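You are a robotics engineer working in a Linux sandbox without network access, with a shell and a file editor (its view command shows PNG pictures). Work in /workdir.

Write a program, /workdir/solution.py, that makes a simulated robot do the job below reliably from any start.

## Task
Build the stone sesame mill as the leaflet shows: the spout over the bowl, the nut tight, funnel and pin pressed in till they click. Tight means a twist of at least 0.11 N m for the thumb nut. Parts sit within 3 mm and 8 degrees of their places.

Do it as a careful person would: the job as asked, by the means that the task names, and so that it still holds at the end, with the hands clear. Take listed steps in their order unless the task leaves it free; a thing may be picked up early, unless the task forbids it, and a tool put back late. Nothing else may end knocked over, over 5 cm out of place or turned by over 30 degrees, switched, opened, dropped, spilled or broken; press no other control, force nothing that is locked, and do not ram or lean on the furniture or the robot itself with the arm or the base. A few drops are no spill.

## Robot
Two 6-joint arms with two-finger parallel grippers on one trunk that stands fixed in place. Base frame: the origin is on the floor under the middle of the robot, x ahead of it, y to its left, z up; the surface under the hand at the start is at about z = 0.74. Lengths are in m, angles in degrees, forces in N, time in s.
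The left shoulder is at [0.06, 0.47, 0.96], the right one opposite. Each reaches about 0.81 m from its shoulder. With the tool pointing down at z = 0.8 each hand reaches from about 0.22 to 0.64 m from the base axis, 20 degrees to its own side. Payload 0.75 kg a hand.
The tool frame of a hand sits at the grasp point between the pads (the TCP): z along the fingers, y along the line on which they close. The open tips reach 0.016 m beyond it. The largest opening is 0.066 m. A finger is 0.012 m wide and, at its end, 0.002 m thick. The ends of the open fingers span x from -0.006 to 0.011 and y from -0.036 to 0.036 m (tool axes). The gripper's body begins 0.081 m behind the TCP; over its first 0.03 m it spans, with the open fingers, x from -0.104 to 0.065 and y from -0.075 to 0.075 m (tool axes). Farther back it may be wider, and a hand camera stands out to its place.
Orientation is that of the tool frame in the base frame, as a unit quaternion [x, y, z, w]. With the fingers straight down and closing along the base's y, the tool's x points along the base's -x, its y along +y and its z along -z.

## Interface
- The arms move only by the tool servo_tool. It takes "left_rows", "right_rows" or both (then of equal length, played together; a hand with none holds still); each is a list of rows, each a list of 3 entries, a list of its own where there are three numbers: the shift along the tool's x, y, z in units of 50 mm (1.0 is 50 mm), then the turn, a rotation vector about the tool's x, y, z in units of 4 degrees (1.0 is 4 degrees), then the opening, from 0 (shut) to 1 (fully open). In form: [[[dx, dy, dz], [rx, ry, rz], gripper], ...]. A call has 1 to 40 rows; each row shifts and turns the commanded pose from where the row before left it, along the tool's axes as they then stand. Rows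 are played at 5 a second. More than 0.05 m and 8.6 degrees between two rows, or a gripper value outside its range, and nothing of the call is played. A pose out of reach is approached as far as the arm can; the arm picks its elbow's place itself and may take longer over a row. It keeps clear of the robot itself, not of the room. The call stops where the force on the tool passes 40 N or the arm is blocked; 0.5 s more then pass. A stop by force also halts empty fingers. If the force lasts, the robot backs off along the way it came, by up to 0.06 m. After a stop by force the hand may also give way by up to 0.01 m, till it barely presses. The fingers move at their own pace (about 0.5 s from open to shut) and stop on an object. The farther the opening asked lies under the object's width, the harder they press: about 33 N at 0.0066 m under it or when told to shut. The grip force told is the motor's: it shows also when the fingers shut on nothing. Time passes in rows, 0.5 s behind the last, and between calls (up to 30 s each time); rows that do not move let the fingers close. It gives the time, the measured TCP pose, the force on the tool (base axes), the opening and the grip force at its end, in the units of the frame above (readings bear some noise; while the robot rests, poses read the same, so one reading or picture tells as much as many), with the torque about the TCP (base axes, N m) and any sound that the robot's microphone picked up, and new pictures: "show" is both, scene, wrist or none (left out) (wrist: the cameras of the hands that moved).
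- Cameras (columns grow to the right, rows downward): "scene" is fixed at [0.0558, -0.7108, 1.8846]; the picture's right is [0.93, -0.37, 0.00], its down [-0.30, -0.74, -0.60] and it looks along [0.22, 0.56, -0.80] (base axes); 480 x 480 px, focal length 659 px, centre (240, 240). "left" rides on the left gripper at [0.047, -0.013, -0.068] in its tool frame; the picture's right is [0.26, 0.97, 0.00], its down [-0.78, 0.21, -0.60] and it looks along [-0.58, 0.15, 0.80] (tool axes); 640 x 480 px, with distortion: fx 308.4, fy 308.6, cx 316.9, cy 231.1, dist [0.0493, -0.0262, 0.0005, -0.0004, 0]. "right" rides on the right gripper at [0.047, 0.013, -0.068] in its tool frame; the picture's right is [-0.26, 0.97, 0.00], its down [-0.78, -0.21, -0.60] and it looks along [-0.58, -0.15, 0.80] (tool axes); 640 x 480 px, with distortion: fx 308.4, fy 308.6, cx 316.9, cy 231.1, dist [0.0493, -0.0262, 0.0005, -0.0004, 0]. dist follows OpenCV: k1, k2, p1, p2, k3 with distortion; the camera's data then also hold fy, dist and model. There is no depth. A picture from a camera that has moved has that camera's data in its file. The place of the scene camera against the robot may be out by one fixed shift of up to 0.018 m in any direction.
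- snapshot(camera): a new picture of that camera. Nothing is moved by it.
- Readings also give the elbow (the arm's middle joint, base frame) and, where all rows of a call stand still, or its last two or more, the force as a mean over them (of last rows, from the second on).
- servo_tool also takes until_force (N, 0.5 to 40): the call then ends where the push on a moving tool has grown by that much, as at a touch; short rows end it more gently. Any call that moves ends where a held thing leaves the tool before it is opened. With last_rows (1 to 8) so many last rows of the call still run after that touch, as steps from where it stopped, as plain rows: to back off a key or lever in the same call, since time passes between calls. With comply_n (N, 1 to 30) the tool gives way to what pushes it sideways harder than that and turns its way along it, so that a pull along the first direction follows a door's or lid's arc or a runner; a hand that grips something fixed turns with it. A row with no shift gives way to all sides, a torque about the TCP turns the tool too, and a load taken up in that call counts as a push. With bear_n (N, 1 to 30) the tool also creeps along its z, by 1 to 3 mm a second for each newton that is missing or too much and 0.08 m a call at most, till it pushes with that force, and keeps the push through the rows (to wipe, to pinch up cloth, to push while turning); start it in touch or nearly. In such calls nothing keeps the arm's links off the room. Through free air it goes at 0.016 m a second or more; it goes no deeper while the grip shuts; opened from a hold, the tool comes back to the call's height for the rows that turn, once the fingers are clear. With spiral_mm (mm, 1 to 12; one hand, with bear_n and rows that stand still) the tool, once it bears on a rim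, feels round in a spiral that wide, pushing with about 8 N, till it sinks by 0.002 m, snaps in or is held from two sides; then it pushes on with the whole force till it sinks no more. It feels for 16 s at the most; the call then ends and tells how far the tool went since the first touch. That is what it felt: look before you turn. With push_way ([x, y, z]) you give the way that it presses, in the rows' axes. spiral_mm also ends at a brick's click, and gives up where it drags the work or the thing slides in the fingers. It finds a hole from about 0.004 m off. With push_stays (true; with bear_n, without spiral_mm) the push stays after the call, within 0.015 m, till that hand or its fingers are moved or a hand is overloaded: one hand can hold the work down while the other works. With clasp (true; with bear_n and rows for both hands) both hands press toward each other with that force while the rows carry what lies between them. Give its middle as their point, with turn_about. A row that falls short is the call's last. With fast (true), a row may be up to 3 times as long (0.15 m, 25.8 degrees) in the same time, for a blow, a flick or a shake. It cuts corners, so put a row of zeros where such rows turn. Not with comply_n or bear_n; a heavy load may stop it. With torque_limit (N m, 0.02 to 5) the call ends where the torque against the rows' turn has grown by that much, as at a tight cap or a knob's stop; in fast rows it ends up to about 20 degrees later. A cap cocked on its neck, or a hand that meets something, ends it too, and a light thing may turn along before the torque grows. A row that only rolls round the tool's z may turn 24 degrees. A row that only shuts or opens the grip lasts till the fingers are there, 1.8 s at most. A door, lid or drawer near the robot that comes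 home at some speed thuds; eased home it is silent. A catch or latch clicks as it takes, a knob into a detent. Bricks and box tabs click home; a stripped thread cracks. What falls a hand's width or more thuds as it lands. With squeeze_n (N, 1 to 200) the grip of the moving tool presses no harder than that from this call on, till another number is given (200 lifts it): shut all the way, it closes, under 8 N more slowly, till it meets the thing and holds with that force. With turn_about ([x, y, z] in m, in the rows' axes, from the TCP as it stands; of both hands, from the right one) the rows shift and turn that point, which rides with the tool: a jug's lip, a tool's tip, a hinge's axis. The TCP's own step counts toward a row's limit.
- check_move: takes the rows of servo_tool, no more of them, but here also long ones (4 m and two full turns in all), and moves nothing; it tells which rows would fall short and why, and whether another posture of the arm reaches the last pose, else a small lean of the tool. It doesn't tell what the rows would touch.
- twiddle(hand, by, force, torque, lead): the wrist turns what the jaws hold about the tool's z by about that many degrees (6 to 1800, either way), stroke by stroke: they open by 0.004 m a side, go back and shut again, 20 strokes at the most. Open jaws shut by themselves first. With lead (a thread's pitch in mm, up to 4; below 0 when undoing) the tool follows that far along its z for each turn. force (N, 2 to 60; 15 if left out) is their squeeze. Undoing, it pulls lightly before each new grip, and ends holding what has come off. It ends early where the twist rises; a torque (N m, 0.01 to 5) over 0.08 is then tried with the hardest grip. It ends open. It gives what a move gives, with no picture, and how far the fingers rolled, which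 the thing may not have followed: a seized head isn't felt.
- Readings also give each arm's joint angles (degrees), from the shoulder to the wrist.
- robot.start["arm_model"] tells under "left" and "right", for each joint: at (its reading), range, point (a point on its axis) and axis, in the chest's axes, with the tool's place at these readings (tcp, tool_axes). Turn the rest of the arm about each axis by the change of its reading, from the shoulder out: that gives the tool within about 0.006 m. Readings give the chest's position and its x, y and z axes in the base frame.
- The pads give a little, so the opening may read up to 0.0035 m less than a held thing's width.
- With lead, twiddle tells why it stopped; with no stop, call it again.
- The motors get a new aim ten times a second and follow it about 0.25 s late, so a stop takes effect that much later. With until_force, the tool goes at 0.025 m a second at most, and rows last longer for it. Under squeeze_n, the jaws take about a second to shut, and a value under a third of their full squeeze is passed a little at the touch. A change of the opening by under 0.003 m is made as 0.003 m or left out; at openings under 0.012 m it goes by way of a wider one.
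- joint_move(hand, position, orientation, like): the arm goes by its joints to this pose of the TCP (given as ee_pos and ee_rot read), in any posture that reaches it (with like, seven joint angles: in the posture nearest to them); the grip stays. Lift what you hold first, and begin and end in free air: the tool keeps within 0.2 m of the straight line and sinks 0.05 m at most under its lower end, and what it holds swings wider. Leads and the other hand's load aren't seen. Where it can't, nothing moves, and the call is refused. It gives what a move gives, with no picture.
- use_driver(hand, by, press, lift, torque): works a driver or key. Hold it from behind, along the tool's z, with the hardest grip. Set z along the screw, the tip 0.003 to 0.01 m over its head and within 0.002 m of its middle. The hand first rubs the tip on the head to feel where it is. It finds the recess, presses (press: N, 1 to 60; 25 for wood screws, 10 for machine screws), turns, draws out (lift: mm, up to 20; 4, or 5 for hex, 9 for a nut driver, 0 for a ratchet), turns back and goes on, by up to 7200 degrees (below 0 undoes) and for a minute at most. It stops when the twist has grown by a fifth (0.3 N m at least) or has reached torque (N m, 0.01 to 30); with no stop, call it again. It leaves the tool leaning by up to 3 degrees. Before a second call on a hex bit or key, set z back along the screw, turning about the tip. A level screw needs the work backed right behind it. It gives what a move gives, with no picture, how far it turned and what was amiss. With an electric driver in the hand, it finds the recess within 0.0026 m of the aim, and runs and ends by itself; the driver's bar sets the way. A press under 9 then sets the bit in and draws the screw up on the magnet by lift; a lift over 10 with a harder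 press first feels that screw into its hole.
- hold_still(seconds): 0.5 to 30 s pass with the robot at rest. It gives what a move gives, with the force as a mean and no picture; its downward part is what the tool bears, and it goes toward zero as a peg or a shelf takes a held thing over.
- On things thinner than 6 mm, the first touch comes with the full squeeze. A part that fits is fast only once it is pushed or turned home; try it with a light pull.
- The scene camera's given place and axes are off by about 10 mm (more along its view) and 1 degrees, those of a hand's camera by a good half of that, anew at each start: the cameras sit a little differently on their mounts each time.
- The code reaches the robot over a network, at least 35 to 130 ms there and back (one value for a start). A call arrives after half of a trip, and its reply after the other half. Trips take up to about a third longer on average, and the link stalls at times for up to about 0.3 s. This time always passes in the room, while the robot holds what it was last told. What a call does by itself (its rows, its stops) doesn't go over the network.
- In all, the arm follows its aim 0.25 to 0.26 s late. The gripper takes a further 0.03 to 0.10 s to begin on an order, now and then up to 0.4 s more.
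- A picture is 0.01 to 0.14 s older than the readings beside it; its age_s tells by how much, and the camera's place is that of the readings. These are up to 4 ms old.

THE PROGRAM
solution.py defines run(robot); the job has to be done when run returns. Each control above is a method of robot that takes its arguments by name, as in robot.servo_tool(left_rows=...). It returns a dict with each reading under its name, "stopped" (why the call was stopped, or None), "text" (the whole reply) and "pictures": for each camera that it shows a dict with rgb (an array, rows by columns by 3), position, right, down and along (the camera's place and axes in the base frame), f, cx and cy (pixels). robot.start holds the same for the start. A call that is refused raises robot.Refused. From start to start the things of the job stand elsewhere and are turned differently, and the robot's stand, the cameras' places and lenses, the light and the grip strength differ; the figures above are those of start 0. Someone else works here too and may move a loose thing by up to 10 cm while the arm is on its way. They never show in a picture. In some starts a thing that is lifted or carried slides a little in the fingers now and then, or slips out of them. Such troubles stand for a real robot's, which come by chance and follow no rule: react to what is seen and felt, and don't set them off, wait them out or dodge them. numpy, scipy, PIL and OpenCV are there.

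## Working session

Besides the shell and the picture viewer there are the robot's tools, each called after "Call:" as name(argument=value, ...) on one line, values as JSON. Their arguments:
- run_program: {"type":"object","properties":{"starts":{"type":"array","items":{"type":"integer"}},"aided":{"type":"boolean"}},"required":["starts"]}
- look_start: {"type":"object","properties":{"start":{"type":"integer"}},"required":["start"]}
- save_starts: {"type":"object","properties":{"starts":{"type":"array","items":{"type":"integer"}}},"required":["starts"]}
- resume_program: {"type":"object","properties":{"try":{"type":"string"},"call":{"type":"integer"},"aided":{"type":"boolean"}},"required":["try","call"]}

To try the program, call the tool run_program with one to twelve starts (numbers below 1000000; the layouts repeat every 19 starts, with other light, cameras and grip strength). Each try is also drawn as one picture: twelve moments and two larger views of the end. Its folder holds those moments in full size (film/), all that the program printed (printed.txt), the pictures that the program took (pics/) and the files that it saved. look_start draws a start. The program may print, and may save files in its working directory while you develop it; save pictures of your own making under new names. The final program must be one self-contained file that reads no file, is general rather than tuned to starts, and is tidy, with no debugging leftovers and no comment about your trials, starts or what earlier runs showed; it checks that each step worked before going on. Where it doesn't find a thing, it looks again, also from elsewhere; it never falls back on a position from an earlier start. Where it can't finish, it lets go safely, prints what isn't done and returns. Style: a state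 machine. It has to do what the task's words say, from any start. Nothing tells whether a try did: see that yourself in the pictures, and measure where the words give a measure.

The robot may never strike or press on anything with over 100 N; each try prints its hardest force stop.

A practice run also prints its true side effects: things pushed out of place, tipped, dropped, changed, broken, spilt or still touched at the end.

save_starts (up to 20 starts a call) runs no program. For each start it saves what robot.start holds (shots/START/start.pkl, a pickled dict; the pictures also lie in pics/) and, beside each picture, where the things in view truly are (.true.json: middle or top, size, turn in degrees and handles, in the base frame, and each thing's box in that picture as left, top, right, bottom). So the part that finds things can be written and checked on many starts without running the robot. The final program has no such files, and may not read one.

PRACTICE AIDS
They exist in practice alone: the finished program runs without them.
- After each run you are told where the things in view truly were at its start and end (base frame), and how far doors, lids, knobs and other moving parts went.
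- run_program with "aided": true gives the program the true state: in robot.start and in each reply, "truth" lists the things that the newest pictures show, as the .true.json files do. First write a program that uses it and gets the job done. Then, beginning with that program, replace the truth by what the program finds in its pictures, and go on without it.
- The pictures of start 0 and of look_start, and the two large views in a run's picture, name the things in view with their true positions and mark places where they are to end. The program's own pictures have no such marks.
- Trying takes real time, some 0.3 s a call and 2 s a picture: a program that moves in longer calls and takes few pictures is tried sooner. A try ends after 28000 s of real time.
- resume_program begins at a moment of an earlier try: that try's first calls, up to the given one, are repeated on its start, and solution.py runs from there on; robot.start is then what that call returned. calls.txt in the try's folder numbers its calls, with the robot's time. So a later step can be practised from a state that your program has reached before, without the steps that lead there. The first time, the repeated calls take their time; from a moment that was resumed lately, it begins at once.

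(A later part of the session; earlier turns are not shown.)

```bash
cd /workdir; cat w/tr.sh; bash w/tr.sh 033
```

```text
#!/bin/bash
# troubles of a run, with the state in which each came
for d in runs/$1_start*; do echo "== $d $(grep -c '' $d/log.txt) lines; last: $(grep -E '^[A-Z_]+ ' $d/log.txt | tail -1)"; awk '/^[A-Z_]+ .*n [0-9]+ t/{s=$0} /^TROUBLE/{print "   " s " :: " substr($0,9,110)}' $d/log.txt | head -${2:-8}; [ -s $d/printed.txt ] && head -c 600 $d/printed.txt; done
== runs/033_start50 452 lines; last: FINISH handle pin n 1014 t 1851
   PUSH handle pin n 657 t 1296 :: the handle pin has slid in the fingers
   RECOVER handle pin n 661 t 1301 :: the right arm was stopped: stopped in row 7 (right hand): the force on the tool passed its limit at 40 N (the 
   CARRY handle pin n 663 t 1307 :: the right arm was stopped: stopped in row 11 (right hand): the held thing left the tool; the commanded pose is
   PLAN handle pin n 747 t 1446 :: no grasp takes the handle pin to its place
   PLAN handle pin n 826 t 1563 :: no grasp takes the handle pin to its place
   PLAN handle pin n 894 t 1668 :: no grasp takes the handle pin to its place
   PLAN handle pin n 955 t 1758 :: no grasp takes the handle pin to its place
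   PLAN handle pin n 1014 t 1850 :: no grasp takes the handle pin to its place
Not done: handle pin, wooden grip. The last trouble: no grasp takes the handle pin to its place.
== runs/033_start51 378 lines; last: FINISH funnel n 645 t 1373
   VERIFY bowl n 89 t 244 :: the bowl isn't in its place
   PLAN funnel n 603 t 1265 :: no grasp takes the funnel to its place
   PLAN funnel n 609 t 1279 :: no grasp takes the funnel to its place
   PLAN funnel n 613 t 1292 :: no grasp takes the funnel to its place
   PLAN funnel n 617 t 1304 :: no grasp takes the funnel to its place
   PLAN funnel n 621 t 1315 :: no grasp takes the funnel to its place
   PLAN funnel n 625 t 1326 :: no grasp takes the funnel to its place
   PLAN funnel n 629 t 1338 :: no grasp takes the funnel to its place
Not done: funnel, handle pin, wooden grip. The last trouble: no grasp takes the funnel to its place.
== runs/033_start52 109 lines; last: FINISH bowl n 482 t 899
   AIM bowl n 58 t 195 :: the base isn't where it was
   AIM bowl n 118 t 304 :: the base isn't where it was
   AIM bowl n 178 t 407 :: the base isn't where it was
   AIM bowl n 238 t 509 :: the base isn't where it was
   AIM bowl n 298 t 608 :: the base isn't where it was
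   AIM bowl n 358 t 704 :: the base isn't where it was
   AIM bowl n 418 t 805 :: the base isn't where it was
   AIM bowl n 478 t 892 :: the base isn't where it was
Not done: bowl, catch pan, furrowed stone, runner stone, brass collar, thumb nut, funnel, handle pin, wooden grip. The last trouble: the base isn't where it was.
== runs/033_start53 305 lines; last: FINISH thumb nut n 1122 t 1902
   LOCATE thumb nut n 278 t 607 :: the thumb nut isn't found
   LOCATE thumb nut n 389 t 793 :: the thumb nut isn't found
   LOCATE thumb nut n 513 t 995 :: the thumb nut isn't found
   LOCATE thumb nut n 633 t 1199 :: the thumb nut isn't found
   LOCATE thumb nut n 739 t 1356 :: the thumb nut isn't found
   LOCATE thumb nut n 845 t 1506 :: the thumb nut isn't found
   LOCATE thumb nut n 957 t 1668 :: the thumb nut isn't found
   LOCATE thumb nut n 1067 t 1824 :: the thumb nut isn't found
Not done: thumb nut, funnel, handle pin, wooden grip. The last trouble: the thumb nut isn't found.
== runs/033_start54 331 lines; last: FINISH funnel n 562 t 1165
   PLAN funnel n 547 t 1144 :: no grasp takes the funnel to its place
   PLAN funnel n 550 t 1147 :: no grasp takes the funnel to its place
   PLAN funnel n 552 t 1150 :: no grasp takes the funnel to its place
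   PLAN funnel n 554 t 1153 :: no grasp takes the funnel to its place
   PLAN funnel n 556 t 1156 :: no grasp takes the funnel to its place
   PLAN funnel n 558 t 1159 :: no grasp takes the funnel to its place
   PLAN funnel n 560 t 1162 :: no grasp takes the funnel to its place
   PLAN funnel n 562 t 1164 :: no grasp takes the funnel to its place
Not done: funnel, handle pin, wooden grip. The last trouble: no grasp takes the funnel to its place.
== runs/033_start55 346 lines; last: FINISH funnel n 557 t 1249
   PLAN funnel n 527 t 1144 :: no grasp takes the funnel to its place
   PLAN funnel n 533 t 1160 :: no grasp takes the funnel to its place
   PLAN funnel n 537 t 1176 :: no grasp takes the funnel to its place
   PLAN funnel n 541 t 1190 :: no grasp takes the funnel to its place
   PLAN funnel n 545 t 1205 :: no grasp takes the funnel to its place
   PLAN funnel n 549 t 1218 :: no grasp takes the funnel to its place
   PLAN funnel n 553 t 1231 :: no grasp takes the funnel to its place
   PLAN funnel n 557 t 1245 :: no grasp takes the funnel to its place
Not done: funnel, handle pin, wooden grip. The last trouble: no grasp takes the funnel to its place.
== runs/033_start56 60 lines; last: FINISH bowl n 426 t 773
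   AIM bowl n 58 t 192 :: the base isn't where it was
   FIND_MILL bowl n 62 t 200 :: the base isn't found
   FIND_MILL bowl n 114 t 286 :: the base isn't found
   FIND_MILL bowl n 166 t 372 :: the base isn't found
   FIND_MILL bowl n 218 t 458 :: the base isn't found
   FIND_MILL bowl n 270 t 539 :: the base isn't found
   FIND_MILL bowl n 322 t 618 :: the base isn't found
   FIND_MILL bowl n 374 t 695 :: the base isn't found
Not done: bowl, catch pan, furrowed stone, runner stone, brass collar, thumb nut, funnel, handle pin, wooden grip. The last trouble: the base isn't found.
== runs/033_start57 507 lines; last: FINISH  n 761 t 1388
== runs/033_start58 529 lines; last: FINISH handle pin n 1190 t 2129
   VERIFY bowl n 85 t 239 :: the bowl isn't in its place
   PUSH handle pin n 718 t 1404 :: the handle pin has slid in the fingers
   LOCATE handle pin n 736 t 1434 :: the handle pin isn't found
   PLAN handle pin n 868 t 1626 :: no grasp takes the handle pin to its place
   PLAN handle pin n 931 t 1719 :: no grasp takes the handle pin to its place
   PLAN handle pin n 1009 t 1850 :: no grasp takes the handle pin to its place
   PLAN handle pin n 1073 t 1960 :: no grasp takes the handle pin to its place
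   LOCATE handle pin n 1073 t 1960 :: the handle pin isn't found
Not done: handle pin, wooden grip. The last trouble: the fingers missed the handle pin.
== runs/033_start59 941 lines; last: FINISH  n 1436 t 2560
   VERIFY bowl n 91 t 247 :: the bowl isn't in its place
   CARRY catch pan n 202 t 433 :: the left arm was stopped: stopped in row 9 (left hand): the held thing left the tool; the commanded pose is no
   PICK catch pan n 214 t 458 :: the catch pan has slid in the fingers
   PUSH handle pin n 832 t 1557 :: the handle pin has slid in the fingers
   CARRY handle pin n 837 t 1568 :: the right arm was stopped: stopped in row 4 (right hand): the force on the tool passed its limit at 40 N (the 
   RECOVER handle pin n 838 t 1571 :: the right arm was stopped: stopped in row 6 (right hand): the force on the tool passed its limit at 40 N (the 
   CARRY handle pin n 840 t 1580 :: the right arm was stopped: stopped in row 10 (right hand): the held thing left the tool; the commanded pose is
   LOCATE handle pin n 844 t 1589 :: the handle pin isn't found
== runs/033_start60 423 lines; last: FINISH handle pin n 622 t 1246
   PUSH handle pin n 585 t 1173 :: the handle pin has slid in the fingers
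   CARRY handle pin n 590 t 1185 :: the right arm was stopped: stopped in row 15 (right hand): the force on the tool passed its limit at 40 N (the
   CARRY handle pin n 593 t 1199 :: the right arm was stopped: stopped in row 9 (right hand): the force on the tool passed its limit at 43 N (the 
   CARRY handle pin n 596 t 1206 :: the right arm was stopped: stopped in row 7 (right hand): the force on the tool passed its limit at 52 N (the 
   CARRY handle pin n 599 t 1210 :: the right arm was stopped: stopped in row 6 (right hand): the force on the tool passed its limit at 47 N (the 
   CARRY handle pin n 602 t 1215 :: the right arm was stopped: stopped in row 5 (right hand): the force on the tool passed its limit at 61 N (the 
   CARRY handle pin n 605 t 1220 :: the right arm was stopped: stopped in row 5 (right hand): the force on the tool passed its limit at 51 N (the 
   CARRY handle pin n 608 t 1225 :: the right arm was stopped: stopped in row 5 (right hand): the force on the tool passed its limit at 59 N (the 
Not done: handle pin, wooden grip. The last trouble: the right arm was stopped: stopped in row 5 (right hand): the force on the tool passed its limit at 62 N (the readings are from after the stop); the commanded pose is now the measured one.
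== runs/033_start62 427 lines; last: FINISH  n 661 t 1306
```

```bash
cd /workdir; cat src/70_work.py src/50_find.py
```

```text
# ---------------------------------------------------------------- moving about and looking

# Survey poses of the left hand: x, y, heading, lean and sideways tilt. The right hand's are their mirror images.
SURVEY = [(0.34, 0.19, -15, -20, 5), (0.37, 0.12, 65, -15, 20), (0.49, 0.07, 45, -25, 20), (0.51, 0.25, -80, -15, 0),
          (0.47, 0.52, -90, -20, -15), (0.32, 0.5, -85, -25, -10), (0.4, 0.55, -20, -25, 15), (0.36, 0.45, -10, -25, -20),
          (0.31, 0.44, 20, -15, 25)]
SURVEY_POSTURES = [inverse("left", Pose(np.array([x, y, 1.0]), leaning(heading, lean) @ turn([tilt, 0, 0])))
                   for x, y, heading, lean, tilt in SURVEY]
# An idle hand waits here, out of the way and facing the middle of the table.
PARKED = inverse("left", Pose(np.array([0.27, 0.4, 1.04]), leaning(-58, 28)))
# Small shapes find chance edges easily.
SMALL_DOUBT = 0.12


def convincing(fit, doubt=0.0):
    return fit.support > 0.22 + doubt


class Worker:
    """Moves the arms through free air and keeps the scene up to date from their cameras."""

    def __init__(self, robot):
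        self.arms = [Arm(robot, side) for side in ("left", "right")]
        self.scene = Scene()
        self.planner = Planner(self.arms, self.scene)
        self.close_ups, self.troubles, self.dead_ends = [], Counter(), []

    def doubt(self, kind):
        """How much better than large shapes a part has to fit; less so each time that it gave trouble."""
        return max(SMALL_DOUBT - 0.04 * self.troubles[kind], 0.0) * kind.small

    def partner(self, arm):
        return self.arms[1 - self.arms.index(arm)]

    def nearest(self, point):
        return min(self.arms, key=lambda arm: np.linalg.norm(SHOULDER[arm.side] - point))

    def go(self, arm, posture, kind=None, held=None):
        """Moves an arm to a posture, with a part of this kind in its fingers if one is given."""
        cloud = hand_cloud(max(arm.opening, arm.width))
        if kind:
            cloud = np.vstack([cloud, np.pad(held.place(kind.shape.points), ((0, 0), (0, 1)))])
        if arm.adrift:
            arm.anchor()
        arm.follow(self.planner.route(arm, posture, cloud, self.scene.supposing(kind, None), 0.6 if kind else 1.0), rest=2)
        arm.learn()

    def park(self, arm):
        if np.abs(arm.goal - PARKED * MIRROR[arm.side]).max() > 1:
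            arm.opening = FULL_OPENING
            self.go(arm, PARKED * MIRROR[arm.side])

    def travel(self, arm, posture, kind=None, held=None):
        self.park(self.partner(arm))
        self.go(arm, posture, kind, held)

    def look(self, arm, target, distance, wishes):
        views, arm.opening = [], FULL_OPENING
        for tool in self.planner.vantages(arm, target, distance, wishes):
            with suppress(Stopped):
                self.travel(arm, arm.joints_for(tool))
                views.append(arm.snapshot())
        return views

    def look_at(self, arm, kind, pose, lean):
        size = max(kind.shape.radius, 0.4 * kind.shape.height * (kind in LOOSE))
        return self.look(arm, middle_of(kind, pose), 0.11 + 1.2 * size, [(-35, lean), (35, lean)])

    def overview(self):
        views = []
        for arm, postures in zip(self.arms, (SURVEY_POSTURES, SURVEY_POSTURES[::-1])):
            arm.opening = FULL_OPENING
            for posture in postures:
                self.travel(arm, posture * MIRROR[arm.side])
                views.append(arm.snapshot())
        return views

    def others(self, kind, pose):
        """The things that may hide part of one at this pose."""
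        return [(other.shape, place) for other, place in self.scene.poses.items()
                if other is not kind and other.shape.radius and np.linalg.norm((place.p - pose.p)[:2]) < 0.15]

    def refit(self, kind, views, spread, searches=1):
        pose = self.scene.poses[kind]
        fit = fit_shape(kind.shape, pose, in_room(views), spread, self.others(kind, pose), searches)
        plog('   refit', kind.name, 'sup %.2f n %d' % (fit.support, fit.count), 'moved', ((fit.pose.p - pose.p) * 1e3).round(1), turn_of(fit.pose.R @ pose.R.T).round(1))  # DEV
        KEEP.append((kind, fit.pose, views))  # DEV
        return fit

    def inspect(self, kind, guess, arm):
        """Takes a close look at where a loose thing may be; gives its fit there and the views."""
        views = self.look_at(arm, kind, guess, 5)
        lodgings = self.scene.lodgings(kind, middle_of(kind, guess)) if self.troubles[kind] and kind in (pan, bed, runner) else ()
        fit = fit_resting(kind, guess, in_room(views), self.others(kind, guess), self.scene.hover, lodgings)
        plog('   inspect', kind.name, arm.side, 'sup %.2f' % fit.support, 'moved', ((middle_of(kind, fit.pose) - middle_of(kind, guess)) * 1e3).round(1), 'tilt %.0f' % angle_between(fit.pose.axis, UP), 'yaw %.1f' % bearing(fit.pose.R[:, 0]), 'flecks %.3f' % fleck_depth(fit.pose, in_room(views)) if kind is runner else '', 'hover %.1f' % (1e3 * self.scene.hover(kind, fit.pose)), middle_of(kind, fit.pose).round(4), TRUTH.get(TN[kind], {}).get('centre'), TRUTH.get(TN[kind], {}).get('yaw'))  # DEV
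        KEEP.append((kind, fit.pose, views))  # DEV
        return fit, views

    def candidates(self, kind, views, allowed):
        """The likeliest poses of a loose thing in the views, other than at places already looked at in vain."""
        for spot in self.dead_ends:
            allowed = allowed & (self.scene.distances(spot) > 0.025)
        known = [pose.place(other.shape.points) for other, pose in self.scene.poses.items() if other in LOOSE]
        finder = Finder(views, self.scene.boards, known)
        poses = finder.find(kind, allowed & self.scene.room_for(kind))[:4]
        plog('   seek', kind.name, finder.log)  # DEV
        for pose in poses:
            yield pose
            self.dead_ends.append(middle_of(kind, pose))

    def leads(self, kind, last):
        """Where to look for a loose thing: where it last was, round about there, and on the whole table."""
        if last is not None:
            yield last
            spot = np.r_[middle_of(kind, last)[:2], TABLE_TOP]
            views = self.look(self.nearest(spot), spot, 0.26, [(-50, 0), (0, -15), (50, 0), (0, 20)])
            yield from self.candidates(kind, views, self.scene.distances(spot) < 0.16)
        yield from self.candidates(kind, self.overview(), self.scene.table)

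    def search(self, kind, arm=None):
        """The pose of a loose thing, wherever it has got to, or None. If no fit is beyond doubt, the best has to do."""
        last, looks = self.scene.poses.pop(kind, None), [(Fit(None, 0.0, 0), [])]
        for guess in self.leads(kind, last):
            looks.append(self.inspect(kind, guess, arm if arm and guess is last else self.nearest(guess.p)))
            if convincing(looks[-1][0], (SMALL_DOUBT + 0.03 * min(self.troubles[kind], 3)) * kind.small):
                self.dead_ends = []
                break
        fit, self.close_ups = max(looks, key=lambda look: look[0].support)
        return squared(kind, fit.pose) if convincing(fit, self.doubt(kind)) else None


# ---------------------------------------------------------------- finding things on the table

AREA_CORNER, AREA_SIZE, CELL = np.array([0.17, -0.72]), np.array([0.64, 1.44]), 2 * MM


def area_spots(cell, height):
    axes = (AREA_CORNER[k] + cell * np.arange(round(AREA_SIZE[k] / cell)) for k in (0, 1))
    return np.stack(np.meshgrid(*axes, height, indexing="ij"), -1)[:, :, 0]


def cells_of(points):
    cells = np.round((np.asarray(points)[..., :2] - AREA_CORNER) / CELL)
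    return tuple(np.moveaxis(np.clip(cells, 0, np.round(AREA_SIZE / CELL) - 1).astype(int), -1, 0))


def on_slab(kind, pose, points, margin=0.0):
    """Which points lie over the rectangle of a board or of the base."""
    corners, local = kind.shape.wires[:4, 0, :2], pose.local(points)[..., :2]
    return ((local > corners.min(0) - margin) & (local < corners.max(0) + margin)).all(-1)


def log_tones(rgb):
    red, green, blue = np.moveaxis(np.log(np.asarray(rgb, np.float32) + 4), -1, 0)
    return np.stack([red - green, green - blue, (red + green + blue) / 3], -1)


def table_tones(view):
    """Tones at a grid of spots on the table's plane that the view shows."""
    local = view.camera.local(area_spots(8 * MM, TABLE_TOP)[10:64, 15:150].reshape(-1, 3))
    pixels = view.pixels(local)
    return log_tones(sample(view.rgb, pixels[None])[0][view.shows(pixels) & (local[:, 2] > 0.05)])


def colour_cast(views):
    """A camera's tone of the grey table, which is the brightest and least brown large surface."""
    tones = np.vstack([table_tones(view) for view in views])
    plain = tones @ [-3, -3, 1]
    return np.median(tones[plain > np.percentile(plain, 65)], 0)


def white_of(view):
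    tones, cast = table_tones(view), view.arm.cast
    grey = tones[np.abs(tones[:, :2] - cast[:2]).max(1) < 0.05, 2]
    return np.r_[cast[:2], np.percentile(grey, 60) if len(grey) > 60 else cast[2]].astype(np.float32)


def tone_density(tones, tone):
    mean, spread = map(np.float32, tone)
    return (1 + (((tones - mean) / spread) ** 2).sum(-1) / 5) ** -4 / spread.prod()


class Mosaic:
    """Several views laid on one level plane: their tones, and the edges on which they agree.
    What the `known` things hide, each given as a cloud of points, is left out."""

    def __init__(self, views, level, cell, known=()):
        self.cell, self.spots = cell, area_spots(cell, level).astype(np.float32)
        size = self.spots.shape[:2]
        total, self.tones = np.zeros(size, np.float32), np.zeros((*size, 3), np.float32)
        self.edges = np.zeros((2, *size), np.float32)
        for view in views:
            camera = view.camera
            local = (self.spots - np.float32(camera.p)) @ np.float32(camera.R)
            pixels = view.pixels(local)
            shown = cv2.erode(np.uint8(view.shows(pixels, known) & (local[..., 2] > 0.05)), np.ones((5, 5), np.uint8))
            weight = shown * np.float32((camera.p[2] - level) ** 2 / np.einsum("ijk,ijk->ij", local, local)) ** 2
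            tones = log_tones(sample(cv2.GaussianBlur(view.rgb, (0, 0), 400 * cell), pixels)) - white_of(view)
            dx, dy = (cv2.Sobel(tones, -1, *order, scale=0.25) for order in ((0, 1), (1, 0)))
            xx, yy, xy = (np.einsum("ijk,ijk->ij", a, b) for a, b in ((dx, dx), (dy, dy), (dx, dy)))
            self.edges += weight * np.array([xx - yy, 2 * xy]) / (xx + yy + 0.1 ** 2)
            self.tones += weight[..., None] * tones
            total += weight
        self.seen = total > 0.05
        self.edges /= total + 0.05
        self.tones /= total[..., None] + 1e-6

    def chance(self, tone, boards, small=False):
        """How likely each cell has this tone rather than that of the ground there or of some coloured part.
        For a small thing, the ground's tone is the one that prevails round about."""
        wood = np.full(self.seen.shape, 0.0 if boards else 0.5, np.float32)
        for kind, pose in boards.items():
            wood += 0.5 * on_slab(kind, pose, self.spots, 5 * MM) + 0.5 * on_slab(kind, pose, self.spots, -5 * MM)
        rivals = [(wood + 0.02, WOOD_TONE), (np.abs(1.02 - wood) * (0.15 if small else 1), TABLE_TONE)]
        rivals += [(1.0, self.prevailing)] if small else []
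        rivals += [(0.5, kind.tone) for kind in (pan, collar, funnel, grip)]
        own = tone_density(self.tones, tone)
        rest = sum(share * tone_density(self.tones, other) for share, other in rivals if other is not tone)
        return np.float32(own / (own + rest + 2) * self.seen)

    @cached_property
    def prevailing(self):
        levels = np.uint8(np.clip(self.tones * [250, 250, 60] + 128.5, 0, 255))
        return (cv2.medianBlur(levels, 2 * int(0.04 / self.cell) + 1) - 128.0) / [250, 250, 60], (0.025, 0.025, 0.09)

    def match(self, chance, points, tangents):
        """For every cell: how well a thing with this outline from above fits the edges there, has the tone
        there and stands out by it from the ground round about."""
        half = int(np.abs(points[:, :2]).max() / self.cell) + 6
        cells = np.round(points[:, :2] / self.cell).astype(np.int32) + half
        doubled = 2 * np.arctan2(tangents[:, 0], -tangents[:, 1])
        agreement = 0
        for edges, part in zip(self.edges, (np.cos(doubled), np.sin(doubled))):
            kernel = np.zeros((2 * half + 1,) * 2, np.float32)
            np.add.at(kernel, tuple(cells.T), part / (len(cells) + 20))
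            agreement = agreement + cv2.filter2D(edges, -1, kernel, borderType=cv2.BORDER_CONSTANT)
        inside = cv2.fillConvexPoly(np.zeros_like(kernel), cv2.convexHull(cells[:, ::-1].copy()), 1)
        around = cv2.dilate(inside, np.ones((9, 9))) - cv2.dilate(inside, np.ones((3, 3)))
        tone, beside = (cv2.filter2D(chance, -1, area / area.sum(), borderType=cv2.BORDER_CONSTANT) for area in (inside, around))
        return np.maximum(agreement + 0.05 + 0.7 * np.maximum(tone - 3 * beside, 0), 0) * tone


def resting(kind, rotation, x, y):
    """The pose of a thing that is turned so and rests, on table or board, with its middle over x, y."""
    (r, z), axis = kind.shape.outline.T, rotation[:, 2]
    lowest = (z * axis[2] - r * np.hypot(axis[0], axis[1])).min() if kind in LOOSE else 4 * MM
    foot = np.array([x, y, 0]) - axis * [1, 1, 0] * kind.shape.height / 2
    return Pose(foot + UP * (TABLE_TOP + 4 * MM - lowest), rotation)


def attitudes(kind, tilts):
    if kind in FIXED:
        return [about_z(yaw) for yaw in range(0, kind.period, 4)]
    return [about_z(heading) @ about_y(tilt) for tilt in tilts
            for heading in range(0, 360, 360 if tilt % 180 == 0 else 60 if tilt < 50 else 20)]


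def middle_of(kind, pose):
    return pose.place([0, 0, kind.shape.height / 2])


def showing(views, point, most):
    """The views that show a point from nearest."""
    local = [(view, view.camera.local(point)) for view in views]
    near = [(np.linalg.norm(p), n) for n, (view, p) in enumerate(local) if p[2] > 0.03 and view.shows(view.pixels(p))]
    return [views[n] for distance, n in sorted(near)[:most] if distance < 0.5]


def fleck_depth(pose, sights):
    """How much darker than their surroundings the runner's flecks are in the pictures, if it lies so."""
    depths = []
    for view, camera in sights:
        grey, seen = np.log(view.rgb.mean(2, dtype=np.float32) + 4), camera.inverse() @ pose
        core, halo = (sample(grey, view.pixels(seen.place(FLECKS[:, None] + ring(radius, 0, count=8) * MM))).mean(1)
                      for radius in (0.9, 3.5))
        shown = view.shows(view.pixels(seen.place(FLECKS))) & ~RUNNER.hides(FLECKS, pose.local(camera.p))
        depths += list(np.clip(halo - core, -0.08, 0.08)[shown])
    return np.mean(depths or [0.0])


def oriented(kind, pose, sights, others=()):
    """The pose of a thing that isn't round, turned about its axis the way the pictures show."""
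    pose = best_spin(kind.shape, pose, sights, kind.period, others)
    pose = fit_shape(kind.shape, pose, sights, freedom(0.5, 0.5, 0.3, 2), others, 1).pose
    if kind is runner:
        return max((pose, pose @ upright([0, 0, 0], 180)), key=lambda end: fleck_depth(end, sights))
    return pose


def fit_resting(kind, guess, sights, others=(), hover=lambda kind, pose: 0.0, lodgings=()):
    """Fits a loose thing about where a guess puts its middle, trying the ways in which it may rest there, and
    further `lodgings`. `hover` tells how far a pose is above the ground."""
    def attempt(pose, flat, sights, searches):
        slack = min(9.0, 0.2 / kind.shape.radius)
        level = flat and abs(pose.axis[2]) > 0.99
        spread = freedom(3, 2.5 if flat else 3.5, 0.5 if level else 1.5 if flat else slack, 2 if kind.period else slack)
        fit = fit_shape(kind.shape, pose, sights, spread, others, searches)
        sunk = np.clip((-hover(kind, fit.pose) - 4 * MM) / 0.015, 0, 0.5)
        return replace(fit, support=fit.support * ((1.0 if flat else 0.9) - sunk)), flat

    x, y, _ = middle_of(kind, guess)
    starts = [(resting(kind, rotation, x, y), flat) for flat, tilts in ((True, kind.tilts), (False, kind.props))
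              for rotation in attitudes(kind, tilts)]
    starts = [(pose.moved(-hover(kind, pose) * UP), flat) for pose, flat in starts] + [(pose, False) for pose in lodgings]
    rough = sorted((attempt(pose, flat, sights[:2], 1) for pose, flat in starts), key=lambda entry: -entry[0].support)
    starts = [(guess, False), starts[0]] + [(fit.pose, flat) for fit, flat in rough[:3]]
    best, flat = max((attempt(pose, flat, sights, 2) for pose, flat in starts), key=lambda entry: entry[0].support)
    return attempt(oriented(kind, best.pose, sights, others), flat, sights, 1)[0] if kind.period else best


class Finder:
    """Looks for things in a set of views. `boards` holds the poses of the boards as far as they are known."""

    def __init__(self, views, boards, known=()):
        self.views, self.boards, self.known, self.mosaics = views, boards, known, {}

    def mosaic(self, level, cell):
        level = round(level / 0.008 - 0.5) * 0.008 + 0.004
        if (level, cell) not in self.mosaics:
            self.mosaics[level, cell] = Mosaic(self.views, level, cell, self.known)
        return self.mosaics[level, cell]

    def guesses(self, kind, allowed):
        """The likeliest poses of a thing with their scores, at places apart from each other."""
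        cell = CELL if kind in LOOSE and kind.shape.radius < 0.04 else 2 * CELL
        rotations = attitudes(kind, [tilt for tilt in kind.tilts if tilt < 100])
        best, which, chances = 0, 0, {}
        for number, rotation in enumerate(rotations):
            pose = resting(kind, rotation, 0, 0)
            points, tangents, _ = kind.shape.edges(pose.local([0, 0.001, 1.1]), cell)
            points, tangents = pose.place(points), tangents @ rotation.T
            mosaic = self.mosaic(np.median(points[:, 2]), cell)
            if mosaic not in chances:
                chances[mosaic] = mosaic.chance(kind.tone, {} if kind in FIXED else self.boards, kind.small)
            score = mosaic.match(chances[mosaic], points, tangents)
            if kind is pin and abs(rotation[2, 2]) < 0.5:  # what goes on beyond its ends is the edge of something else
                nearby, length = cv2.dilate(score, np.ones((11, 11))), rotation[:2, 2] * (kind.shape.height + 0.01) / cell
                score = score - np.maximum(*(np.roll(nearby, np.int32(way * length), (0, 1)) for way in (1, -1)))
            best, which = np.maximum(best, score), np.where(score > best, number, which)
        best = best * allowed[cells_of(mosaic.spots)]
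        peaks = np.argwhere((best == ndimage.maximum_filter(best, int(0.04 / cell))) & (best > max(0.02, 0.4 * best.max())))
        peaks = sorted(map(tuple, peaks), key=lambda peak: -best[peak])[:8 if kind.small else 3]
        return [(resting(kind, rotations[which[peak]], *mosaic.spots[peak][:2]), best[peak]) for peak in peaks]

    def settle(self, kind, guess):
        if kind in LOOSE:
            return fit_resting(kind, guess, in_room(showing(self.views, middle_of(kind, guess), 4)))
        fits = [fit_shape(kind.shape, guess @ upright([0, 0, 0], yaw), in_room(self.views), freedom(4, 2, 0.2, 2))
                for yaw in ([0] if kind is base else range(0, kind.period, 90))]
        return max(fits, key=lambda fit: fit.support)

    def find(self, kind, allowed):
        """Poses that a thing may have with its middle in the allowed cells of the area, the likeliest first."""
        fits = [(self.settle(kind, guess), score) for guess, score in self.guesses(kind, allowed)]
        self.log[:] = sorted([(middle_of(kind, f.pose).round(3).tolist(), round(float(s), 3), round(float(f.support), 2), round(float(f.support * s ** 0.5), 3)) for f, s in fits], key=lambda e: -e[3])[:4]  # DEV
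        merits = [(fit.support * score ** 0.5, fit.pose) for fit, score in fits]
        return [pose for merit, pose in sorted(merits, key=lambda entry: -entry[0]) if merit > 0.05]

    log = []  # DEV
```

```bash
cd /workdir; cat src/60_plan.py src/55_scene.py
```

```text
# ---------------------------------------------------------------- planning grasps and views

HEADINGS = np.arange(0, 360, 10)
PAD_MIDDLE = 3 * MM
SIGHT = unit([-0.42, 0.0, 0.91])


def box_points(x0, x1, half_width, z0, z1):
    axes = [np.linspace(a, b, int(abs(b - a) / 14) + 2) for a, b in ((x0, x1), (-half_width, half_width), (z0, z1))]
    x, y, z = (grid.ravel() for grid in np.meshgrid(*axes))
    return np.c_[x, y, z][(x == x0) | (x == x1) | (np.abs(y) == half_width) | (z == z0)]


# The gripper's rail, its camera, the bracket opposite the camera and the wrist.
BODY = np.vstack([box_points(-20, 20, 76, -70, -97), box_points(20, 67, 28, -66, -90), box_points(-110, -30, 27, -93, -120)]
                 + [ring(45, z, count=10) for z in (-130, -170, -210)]) * MM


def hand_cloud(width):
    """Points on the fingers and the gripper's body, each with the room that it needs."""
    corners = finger_corners(width, np.array([16.5, 13, 9, 4, -1, -7, -13, -20, -28, -36, -44, -53, -62]))
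    corners[..., 1] = np.clip(corners[..., 1], -width / 2 - 0.033, width / 2 + 0.033)
    fingers = np.concatenate([corners, (corners + corners[:, :, [1, 3, 0, 2]]) / 2], 2).reshape(-1, 3)
    return np.vstack([np.c_[fingers, 1 * MM + 0.06 * (16.5 * MM - fingers[:, 2])], np.c_[BODY, np.full(len(BODY), 7 * MM)]])


@dataclass(frozen=True)
class Hold:
    """How a part is held: with the fingers closing across its axis on a band of this width.

    `spots` pair a height on its axis with the tool z that meets it, in mm, the best first;
    `leans` are the angles between axis and fingers; `squeeze` and `weight` are in N. To press, the hand
    goes down by `plunge` from there, and leaning fingers meet the axis with their leading corners.
    """
    width: float
    spots: tuple
    leans: tuple
    squeeze: float
    weight: float = 0.0
    plunge: float = 0.0
    leeway: float = 0.011

    @property
    def opening(self):
        return min(self.width + self.leeway, FULL_OPENING)

    @cached_property
    def grasps(self):
        """Tool poses in the part's frame, by style and heading."""
        styles = [(height * MM * UP, [PAD_MIDDLE + 0.12 * MM * lean * bool(self.plunge), 0, depth * MM], leaning(HEADINGS, lean))
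                  for height, depth in self.spots for lean in self.leans]
        return Pose(np.concatenate([spot - axes @ pad for spot, pad, axes in styles]), np.concatenate([axes for *_, axes in styles]))

    @cached_property
    def drawbacks(self):
        """What speaks against each style."""
        return np.array([0.1 * rank + 0.004 * abs(lean) + 0.1 * (lean < 0) for rank in range(len(self.spots)) for lean in self.leans])


STEEP = (0, 10, 20, 28, 35, 40, 45, 50, 55, 60, -15, -28)
FLAT = STEEP + (66, 73, -40, -48, -56)
ANY = FLAT + (85, 100, 115, -70, -90, -110)
HOLDS = {
    bowl: Hold(0.058, ((32, 4), (32, 8)), STEEP, 20, 0.6),
    pan: Hold(0.0396, ((11.5, 14), (13, 14)), STEEP, 200, 2.5),
    bed: Hold(0.0302, ((32, 13), (33.5, 13)), STEEP, 200, 5.0),
    runner: Hold(0.040, ((36.5, 12), (38.5, 12)), STEEP, 200, 6.0),
    collar: Hold(0.026, ((8, 13), (9.5, 13)), STEEP, 20),
    nut: Hold(0.030, ((10, 11), (12, 13)), STEEP, 20),
    funnel: Hold(0.0334, ((38, 9), (38, 12.5)), ANY, 20),
    pin: Hold(0.010, ((30, 12.5), (34, 14.5), (44, 13.5), (24, 13.5), (6, 13)), ANY, 200),
    grip: Hold(0.0222, ((33, 8), (36, 12)), FLAT, 20),
}
# Friction doesn't bear the push: the open fingers wedge in the funnel's mouth, and slide onto the pin's flange.
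PRESSES = {funnel: Hold(0.004, ((51.5, 11),), STEEP, 0, plunge=9 * MM),
           pin: Hold(0.010, ((22, 14.5), (25, 14.5)), STEEP, 200, plunge=3 * MM, leeway=0.02)}


@dataclass
class Move:
    """One carrying of a part. `grasp` is the tool in the part's frame; `taken` and `held` are the part in the
    tool's frame, as the fingers shut on it and as it was last seen."""
    worth: float
    arm: Arm
    grasp: Pose
    goal: Pose
    to_seat: bool = True
    taken: Pose = None
    held: Pose = None


def squared(kind, pose):
    """A round part's pose, turned about its own axis so that its y is level."""
    if kind.period:
        return pose
    return Pose(pose.p, about_z(bearing(pose.axis)) @ about_y(angle_between(pose.axis, UP)))


def spins(kind):
    """The turns about its axis with which a part may be put down. The runner can be turned once it is on."""
    return np.arange(0, 360, 10 if kind is runner else kind.period or 10)


def eased(count):
    """Shares from 0 to 1 in so many steps, short ones at both ends."""
    return (1 - np.cos(np.linspace(0, np.pi, count + 1))) / 2


class Planner:
    """Chooses grasps, views and routes. `whim` blurs its ranking, so that what has failed is tried another way."""

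    def __init__(self, arms, scene):
        self.arms, self.scene = arms, scene
        self.whim, self.random = 0.0, np.random.default_rng(0)

    def rise(self, kind, pose):
        """How far a part has to be lifted from a pose to be free of all beneath it."""
        points, rest = pose.place(kind.shape.points), self.scene.supposing(kind, None)
        blocked = [lift for lift in np.arange(0.03, 0.16, 0.004) if rest.gaps(points + lift * UP).min() < 0.014]
        return max(blocked, default=0.03) + 0.004

    def merits(self, kind, pose, grasps, hold):
        """How well each arm can take or leave a part at a pose with each grasp; below 0 where it can't.

        A stretched elbow mistakes its own friction for force, the more so under load.
        """
        rise, hover = self.rise(kind, pose), self.scene.hover(kind, pose)
        pose = pose.moved(-hover * UP) if abs(hover) < 4 * MM else pose
        tools, reach = pose @ grasps, []
        for arm in self.arms:
            low, high = arm.joints_for(tools), arm.joints_for(tools.moved(rise * UP))
            ease = np.minimum(np.minimum(joint_margin(low), joint_margin(high)) / 15,
                              (np.minimum(low, high)[:, 2] - JOINT_LOW[2]) / (25 + 5 * hold.weight))
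            reach.append(np.where(np.abs(low - high).max(1) < 50, np.minimum(ease, 1), -1))
        reach = np.array(reach)
        room = np.where(reach.max(0) > 0, 2.5 * MM, -1.0)
        there, gone, wide = self.scene.supposing(kind, pose), self.scene.supposing(kind, None), hand_cloud(hold.opening)
        for scene, cloud, lift in ((there, wide[:16], 0.0), (there, wide[::7], 0.0), (there, wide, 0.0), (there, wide, 0.01),
                                   (there, wide, 0.025), (gone, hand_cloud(hold.width if hold.squeeze else hold.opening), -hold.plunge)):
            chosen = np.flatnonzero(room > 0)
            if len(chosen):
                room[chosen] = np.minimum(room[chosen], scene.clearance(tools[chosen].moved(lift * UP), cloud))
        merits = 1 + np.sqrt(np.abs(room) / (2.5 * MM)) + np.sqrt(np.abs(reach)) + self.whim * self.random.random(reach.shape)
        return np.where((room > 0) & (reach > 0), merits, -9)

    def options(self, kind, pose, holds=HOLDS):
        """The merits of a part's usual grasps, by arm, style and heading."""
        return self.merits(kind, pose, holds[kind].grasps, holds[kind]).reshape(2, -1, len(HEADINGS))

    def pair(self, kind, taking, leaving, goal):
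        """The best move to a goal, given the options at both ends."""
        leaving = np.stack([np.roll(leaving, -spin // 10, 2) for spin in spins(kind)], -1)
        worth = taking[..., None] + leaving - HOLDS[kind].drawbacks[:, None, None]
        worth -= 0.002 * np.abs(wrapped(spins(kind), kind.period or 10))
        arm, style, heading, k = np.unravel_index(worth.argmax(), worth.shape)
        return Move(worth.max(), self.arms[arm], HOLDS[kind].grasps[style * len(HEADINGS) + heading],
                    goal @ upright([0, 0, 0], spins(kind)[k]))

    def stopovers(self, kind):
        """Poses in which a part can be put down for a while."""
        for x, y, _ in self.scene.free_spots(kind):
            for heading in range(0, kind.period or (360 if kind.tilts[0] else 1), 60):
                pose = resting(kind, about_z(heading) @ about_y(kind.tilts[0]), x, y)
                pose = pose.moved(-self.scene.hover(kind, pose) * UP)
                if self.scene.supposing(kind, None).gaps(pose.moved(0.01 * UP).place(kind.shape.points)).min() > 7 * MM:
                    yield pose

    def move(self, kind, seat):
        """The next move of a part: to its seat, or else to a stopover from which that can be done."""
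        taking, leaving = self.options(kind, self.scene.poses[kind]), self.options(kind, seat)
        best = self.pair(kind, taking, leaving, seat)
        for stopover in self.stopovers(kind) if taking.max() > 0 and leaving.max() > 0 else ():
            if best.worth > (3.6 if best.to_seat else 4.2):
                break
            there = self.options(kind, stopover)
            first = self.pair(kind, taking, there, stopover)
            worth = min(first.worth, self.pair(kind, there, leaving, seat).worth - 0.8)
            best = max(best, replace(first, worth=worth, to_seat=False), key=lambda move: move.worth)
        return best if best.worth > 0 else None

    def leaving(self, kind, move, goal):
        """The move changed to end at a goal, for the part as it now lies in the hand, or None."""
        turns = spins(kind)
        grasps = Pose(np.zeros((len(turns), 3)), about_z(turns)) @ move.held.inverse()
        merits = self.merits(kind, goal, grasps, HOLDS[kind])[self.arms.index(move.arm)] - 0.004 * np.abs(wrapped(turns))
        return replace(move, goal=goal @ upright([0, 0, 0], turns[merits.argmax()])) if merits.max() > 0 else None

    def pressing(self, kind):
        """The arm and the grasp that yield least in pressing a part home."""
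        pose, hold, choices = self.scene.poses[kind], PRESSES[kind], []
        for arm, merits in zip(self.arms, self.options(kind, pose, PRESSES) - hold.drawbacks[:, None]):
            for k in np.flatnonzero(merits > 0):
                q = arm.joints_for(pose @ hold.grasps[k])
                choices.append((merits.flat[k] - np.sum((arm.give(q, push=20) / 5) ** 2) - 0.02 * max(55 - q[2], 0), arm, hold.grasps[k]))
        if not choices:
            raise Trouble(f"no hand can press the {kind.name}")
        return max(choices, key=lambda choice: choice[0])[1:]

    def stroke(self, kind):
        """The arm and the run of tool poses, in the part's frame, that turn it farthest clockwise; or None."""
        pose, grasps, count = self.scene.poses[kind], HOLDS[kind].grasps, len(HEADINGS)
        runs = []
        for arm, options in zip(self.arms, self.options(kind, pose)):
            postures = arm.joints_for(pose @ grasps)
            for style, first in np.argwhere(options > 2.2):
                run = style * count + (first - np.arange(13)) % count
                good = (options.ravel()[run] > 2.2) & (np.abs(np.diff(postures[run], axis=0, prepend=postures[run[:1]])).max(1) < 25)
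                run = run[:np.argmin(np.r_[good, False])]
                runs.append((len(run) + 6 * (options.ravel()[run].min() - HOLDS[kind].drawbacks[style]), arm, grasps[run]))
        return max(runs, key=lambda run: run[0])[1:] if runs else None

    def vantages(self, arm, target, distance, wishes):
        """For each wished heading (from the arm's own) and lean, the nearest free tool pose that shows the target."""
        headings, leans, scales = (grid.ravel() for grid in np.meshgrid(np.arange(-90, 91, 10), np.arange(-25, 56, 5), [1, 1.25, 1.6]))
        axes = leaning(bearing(target - SHOULDER[arm.side]) + headings, leans)
        tools = Pose(target - (axes @ (CAMERA_PLACE[arm.side] + distance * scales[:, None] * SIGHT)[..., None])[..., 0], axes)
        postures = arm.joints_for(tools)
        free = np.flatnonzero((joint_margin(postures) > 3) & (postures[:, 2] > 30))
        free = free[self.scene.clearance(tools[free], hand_cloud(FULL_OPENING)) > 0.018]
        chosen = [free[np.argmin(np.hypot(headings[free] - heading, leans[free] - lean) + 50 * scales[free])]
                  for heading, lean in wishes if len(free)]
        return [tools[k] for k in dict.fromkeys(chosen)]

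    def route(self, arm, end, cloud, scene, pace=1.0):
        """Postures that ease from the present one to another, arching over whatever stands between."""
        shares, routes = eased(int(1.5 * len(arm.between(arm.goal, end))) + 4)[:, None], []
        for height in (0, 2, 4, 7, 10, 14, 19, 25):
            postures = arm.goal + shares * (end - arm.goal) + np.sqrt(np.abs(np.sin(np.pi * shares))) * [0, -height, 0, 0, 0, 0]
            tools = arm.tool_at(postures)
            room = scene.clearance(tools, cloud)
            gone = [np.linalg.norm(tools.p - tools.p[k], axis=1) for k in (0, -1)]
            spare = (room - np.minimum(0.02, np.minimum(room[0] + 0.1 * gone[0], room[-1] + 0.1 * gone[1]))).min()
            routes.append((spare - 0.15 * MM * height, postures, tools))
            if spare > -2 * MM:
                break
        _, postures, tools = max(routes, key=lambda route: route[0])
        turns = turn_of(tools.R[:-1].swapaxes(1, 2) @ tools.R[1:])
        rows = np.maximum(np.linalg.norm(np.diff(tools.p, axis=0), axis=1) / 0.048, np.linalg.norm(turns, axis=1) / 8.3)
        way = np.r_[0, np.cumsum(rows)]
        marks = way[-1] * eased(int(1.4 * way[-1] / pace) + 3)[1:]
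        return np.transpose([np.interp(marks, way, angles) for angles in postures.T])


# ---------------------------------------------------------------- what stands where

LEAFLET_SLOPE, LEAFLET_WIDTH = 1.73, 0.43
# The robot itself: how far the trunk extends ahead and aside, and the columns under the shoulders.
TRUNK, COLUMN_RADIUS, REACH = (0.17, 0.3), 0.09, 0.73


def disc(radius):
    return cv2.getStructuringElement(cv2.MORPH_ELLIPSE, (2 * round(radius / CELL) + 1,) * 2)


class Scene:
    """The poses of the things, the extent of the table and the height of whatever else stands about."""

    def __init__(self):
        self.poses = {}
        self.spots = area_spots(CELL, TABLE_TOP)
        self.table = np.ones(self.spots.shape[:2], bool)
        self.clutter = np.zeros(self.spots.shape[:2], np.float32)

    @property
    def boards(self):
        return {kind: self.poses[kind] for kind in (fittings_board, stone_board) if kind in self.poses}

    def supposing(self, kind, pose):
        """A copy of the scene with one thing put elsewhere, or left out."""
        other = copy.copy(self)
        other.poses = {k: p for k, p in {**self.poses, kind: pose}.items() if p is not None}
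        return other

    def ground(self, points):
        """The height of the table or the board under each point."""
        tops = [np.where(on_slab(kind, pose, points), pose.p[2] + 8 * MM, 0.0) for kind, pose in self.boards.items()]
        return np.max(tops + [np.full(points.shape[:-1], self.level)], 0)

    @property
    def level(self):
        return np.median([self.poses[kind].p[2] for kind in FIXED if kind in self.poses] or [TABLE_TOP])

    def hover(self, kind, pose):
        """How far a part's lowest point is above the ground."""
        points = pose.place(kind.shape.points)
        return (points[:, 2] - self.ground(points)).min()

    def distances(self, point):
        return np.linalg.norm(self.spots[..., :2] - point[:2], axis=-1)

    def map_table(self, mosaic):
        """The table is the hull of the largest stretch of plain grey."""
        plain = (mosaic.chance(TABLE_TONE, {}) > 0.5) & (np.hypot(*mosaic.edges) < 0.3)
        labels, _ = ndimage.label(cv2.morphologyEx(np.uint8(plain), cv2.MORPH_OPEN, disc(4 * MM)))
        sizes = np.bincount(labels.ravel())[1:]
        cells = np.argwhere(np.isin(labels, 1 + np.flatnonzero(sizes > 0.15 * sizes.max())))
        hull = cv2.fillConvexPoly(np.zeros(plain.shape, np.uint8), cv2.convexHull(np.int32(cells[:, ::-1])), 1)
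        self.table = cv2.dilate(hull, disc(6 * MM)) > 0

    def map_clutter(self, marks):
        """Raises a slope under each leaflet that the surface marks show, and a wall beside the table."""
        beside = (cv2.dilate(np.uint8(self.table), disc(15 * MM)) == 0) & (self.spots[..., 0] > 0.3)
        self.clutter = np.where(beside, 0.81, 0.0)
        marks = marks[(marks[:, 2] > 0.8) & (marks[:, 2] < 1.05) & (marks[:, 0] > 0.5) & (marks[:, 0] < 1.0)]
        marks = marks[np.linalg.norm((marks - self.poses[base].p)[:, :2], axis=1) > 0.06]
        while len(marks) >= 12:
            frames = about_z(np.arange(-40.0, 41.0))
            feet = frames[:, :2, 0] @ marks[:, :2].T - (marks[:, 2] - TABLE_TOP) / LEAFLET_SLOPE
            votes = np.array([(np.abs(row[:, None] - row) < 4 * MM).sum(1) for row in feet])
            best, mark = np.unravel_index(votes.argmax(), votes.shape)
            if votes.max() < 12:
                break
            across = (marks @ frames[best])[:, 1]
            on_sheet = across[np.abs(feet[best] - feet[best, mark]) < 4 * MM]
            first, last = np.percentile(on_sheet[np.abs(on_sheet - np.median(on_sheet)) < 0.3], [2, 98])
            low, high = min(last - LEAFLET_WIDTH, first) - 0.02, max(first + LEAFLET_WIDTH, last) + 0.02
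            depth, side, _ = np.moveaxis(self.spots @ frames[best], -1, 0)
            slope = TABLE_TOP + np.minimum(LEAFLET_SLOPE * (depth - feet[best, mark] + 3 * MM), 0.3)
            self.clutter = np.maximum(self.clutter, slope * (side > low) * (side < high))
            marks = marks[(across < first - 0.08) | (across > last + 0.08)]

    def gaps(self, points):
        """Distances from points to the nearest obstacle, up to some centimetres."""
        gaps = np.minimum(points[:, 2] - self.level, 0.5 * (points[:, 2] - self.clutter[cells_of(points)]))
        gaps = np.minimum(gaps, np.maximum(points[:, 0] - TRUNK[0], np.abs(points[:, 1]) - TRUNK[1]))
        for shoulder in SHOULDER.values():
            gaps = np.minimum(gaps, np.hypot(*(points - shoulder)[:, :2].T) - COLUMN_RADIUS)
        for kind, pose in self.poses.items():
            size = np.hypot(kind.shape.extent, kind.shape.height / 2) + 0.025
            top = max(pose.p[2], pose.place([0, 0, kind.shape.height])[2]) + 0.05
            near = np.flatnonzero(points[:, 2] < top)
            near = near[(np.abs(points[near, :2] - middle_of(kind, pose)[:2]) < size).all(1)]
            gaps[near] = np.minimum(gaps[near], kind.shape.gap(pose.local(points[near])))
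        return gaps

    def clearance(self, poses, cloud):
        """For each of a stack of poses, the room left round a cloud of points (x, y, z, margin) that rides on it."""
        points = poses.place(cloud[:, :3])
        return (self.gaps(points.reshape(-1, 3)).reshape(points.shape[:2]) - cloud[:, 3]).min(1)

    def lodgings(self, kind, point):
        """How a flat part would lie at places round a point: on what is there, and as low as it can."""
        near = self.distances(point) < kind.shape.extent + 0.05
        relief, rest = np.full(near.shape, self.level), self.supposing(kind, None)
        for level in self.level + np.arange(0, 0.18, 2 * MM):
            inside = rest.gaps(self.spots[near] * [1, 1, 0] + level * UP) < 0.5 * MM
            relief[near] = np.where(inside, level, relief[near])
        rotations = np.array([about_z(heading) @ about_y(tilt) for tilt in range(0, 50, 4) for heading in range(0, 360, 20)])
        poses = Pose(-rotations[..., 2] * kind.shape.height / 2, rotations)
        clouds = poses.place(kind.shape.points[np.hypot(*kind.shape.points.T[:2]) <= kind.shape.radius])
        for shift in itertools.product(np.arange(-33, 34, 11) * MM, repeat=2):
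            middle = np.r_[point[:2] + shift, 0]
            heights = (relief[cells_of(clouds + middle)] - clouds[..., 2]).max(1)
            yield poses[heights.argmin()].moved(middle + heights.min() * UP)

    def room_for(self, kind):
        """The cells in which the middle of a thing may lie, given where the others are."""
        in_reach = np.min([self.distances(shoulder) for shoulder in SHOULDER.values()], 0) < REACH
        allowed = self.table & in_reach & (self.clutter < TABLE_TOP + 0.015)
        for other, pose in self.poses.items():
            if other is not kind and other in FIXED and (kind in FIXED or other is base):
                allowed &= ~on_slab(other, pose, self.spots, 0.05 if kind in FIXED else 0.0)
            elif other is not kind and other in LOOSE and kind in LOOSE:
                allowed &= self.distances(middle_of(other, pose)) > other.shape.radius + 0.5 * kind.shape.radius
        return allowed

    def free_spots(self, kind):
        """Places on flat ground with room for a part, the roomiest and handiest first."""
        ground = self.ground(self.spots)
        taken = self.supposing(kind, None).gaps(np.dstack([self.spots[..., :2], ground + 6 * MM]).reshape(-1, 3)) < 2 * MM
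        room = ndimage.distance_transform_edt(np.pad(self.table & ~taken.reshape(ground.shape), 1))[1:-1, 1:-1] * CELL
        step = ndimage.distance_transform_edt(ndimage.morphological_gradient(ground, 3) < 4 * MM) * CELL
        size = max(kind.shape.radius, kind.shape.height / 2)
        foot = size if kind.tilts[0] else kind.shape.outline[1, 0]
        merit = np.minimum(room - size, 0.06) - 0.1 * self.distances(self.poses[base].p) - (step < foot + 5 * MM)
        spots = []
        while len(spots) < 5 and merit.max() > -0.025:
            spots.append(self.spots[np.unravel_index(merit.argmax(), merit.shape)])
            merit[self.distances(spots[-1]) < 0.08] = -1
        return spots
```

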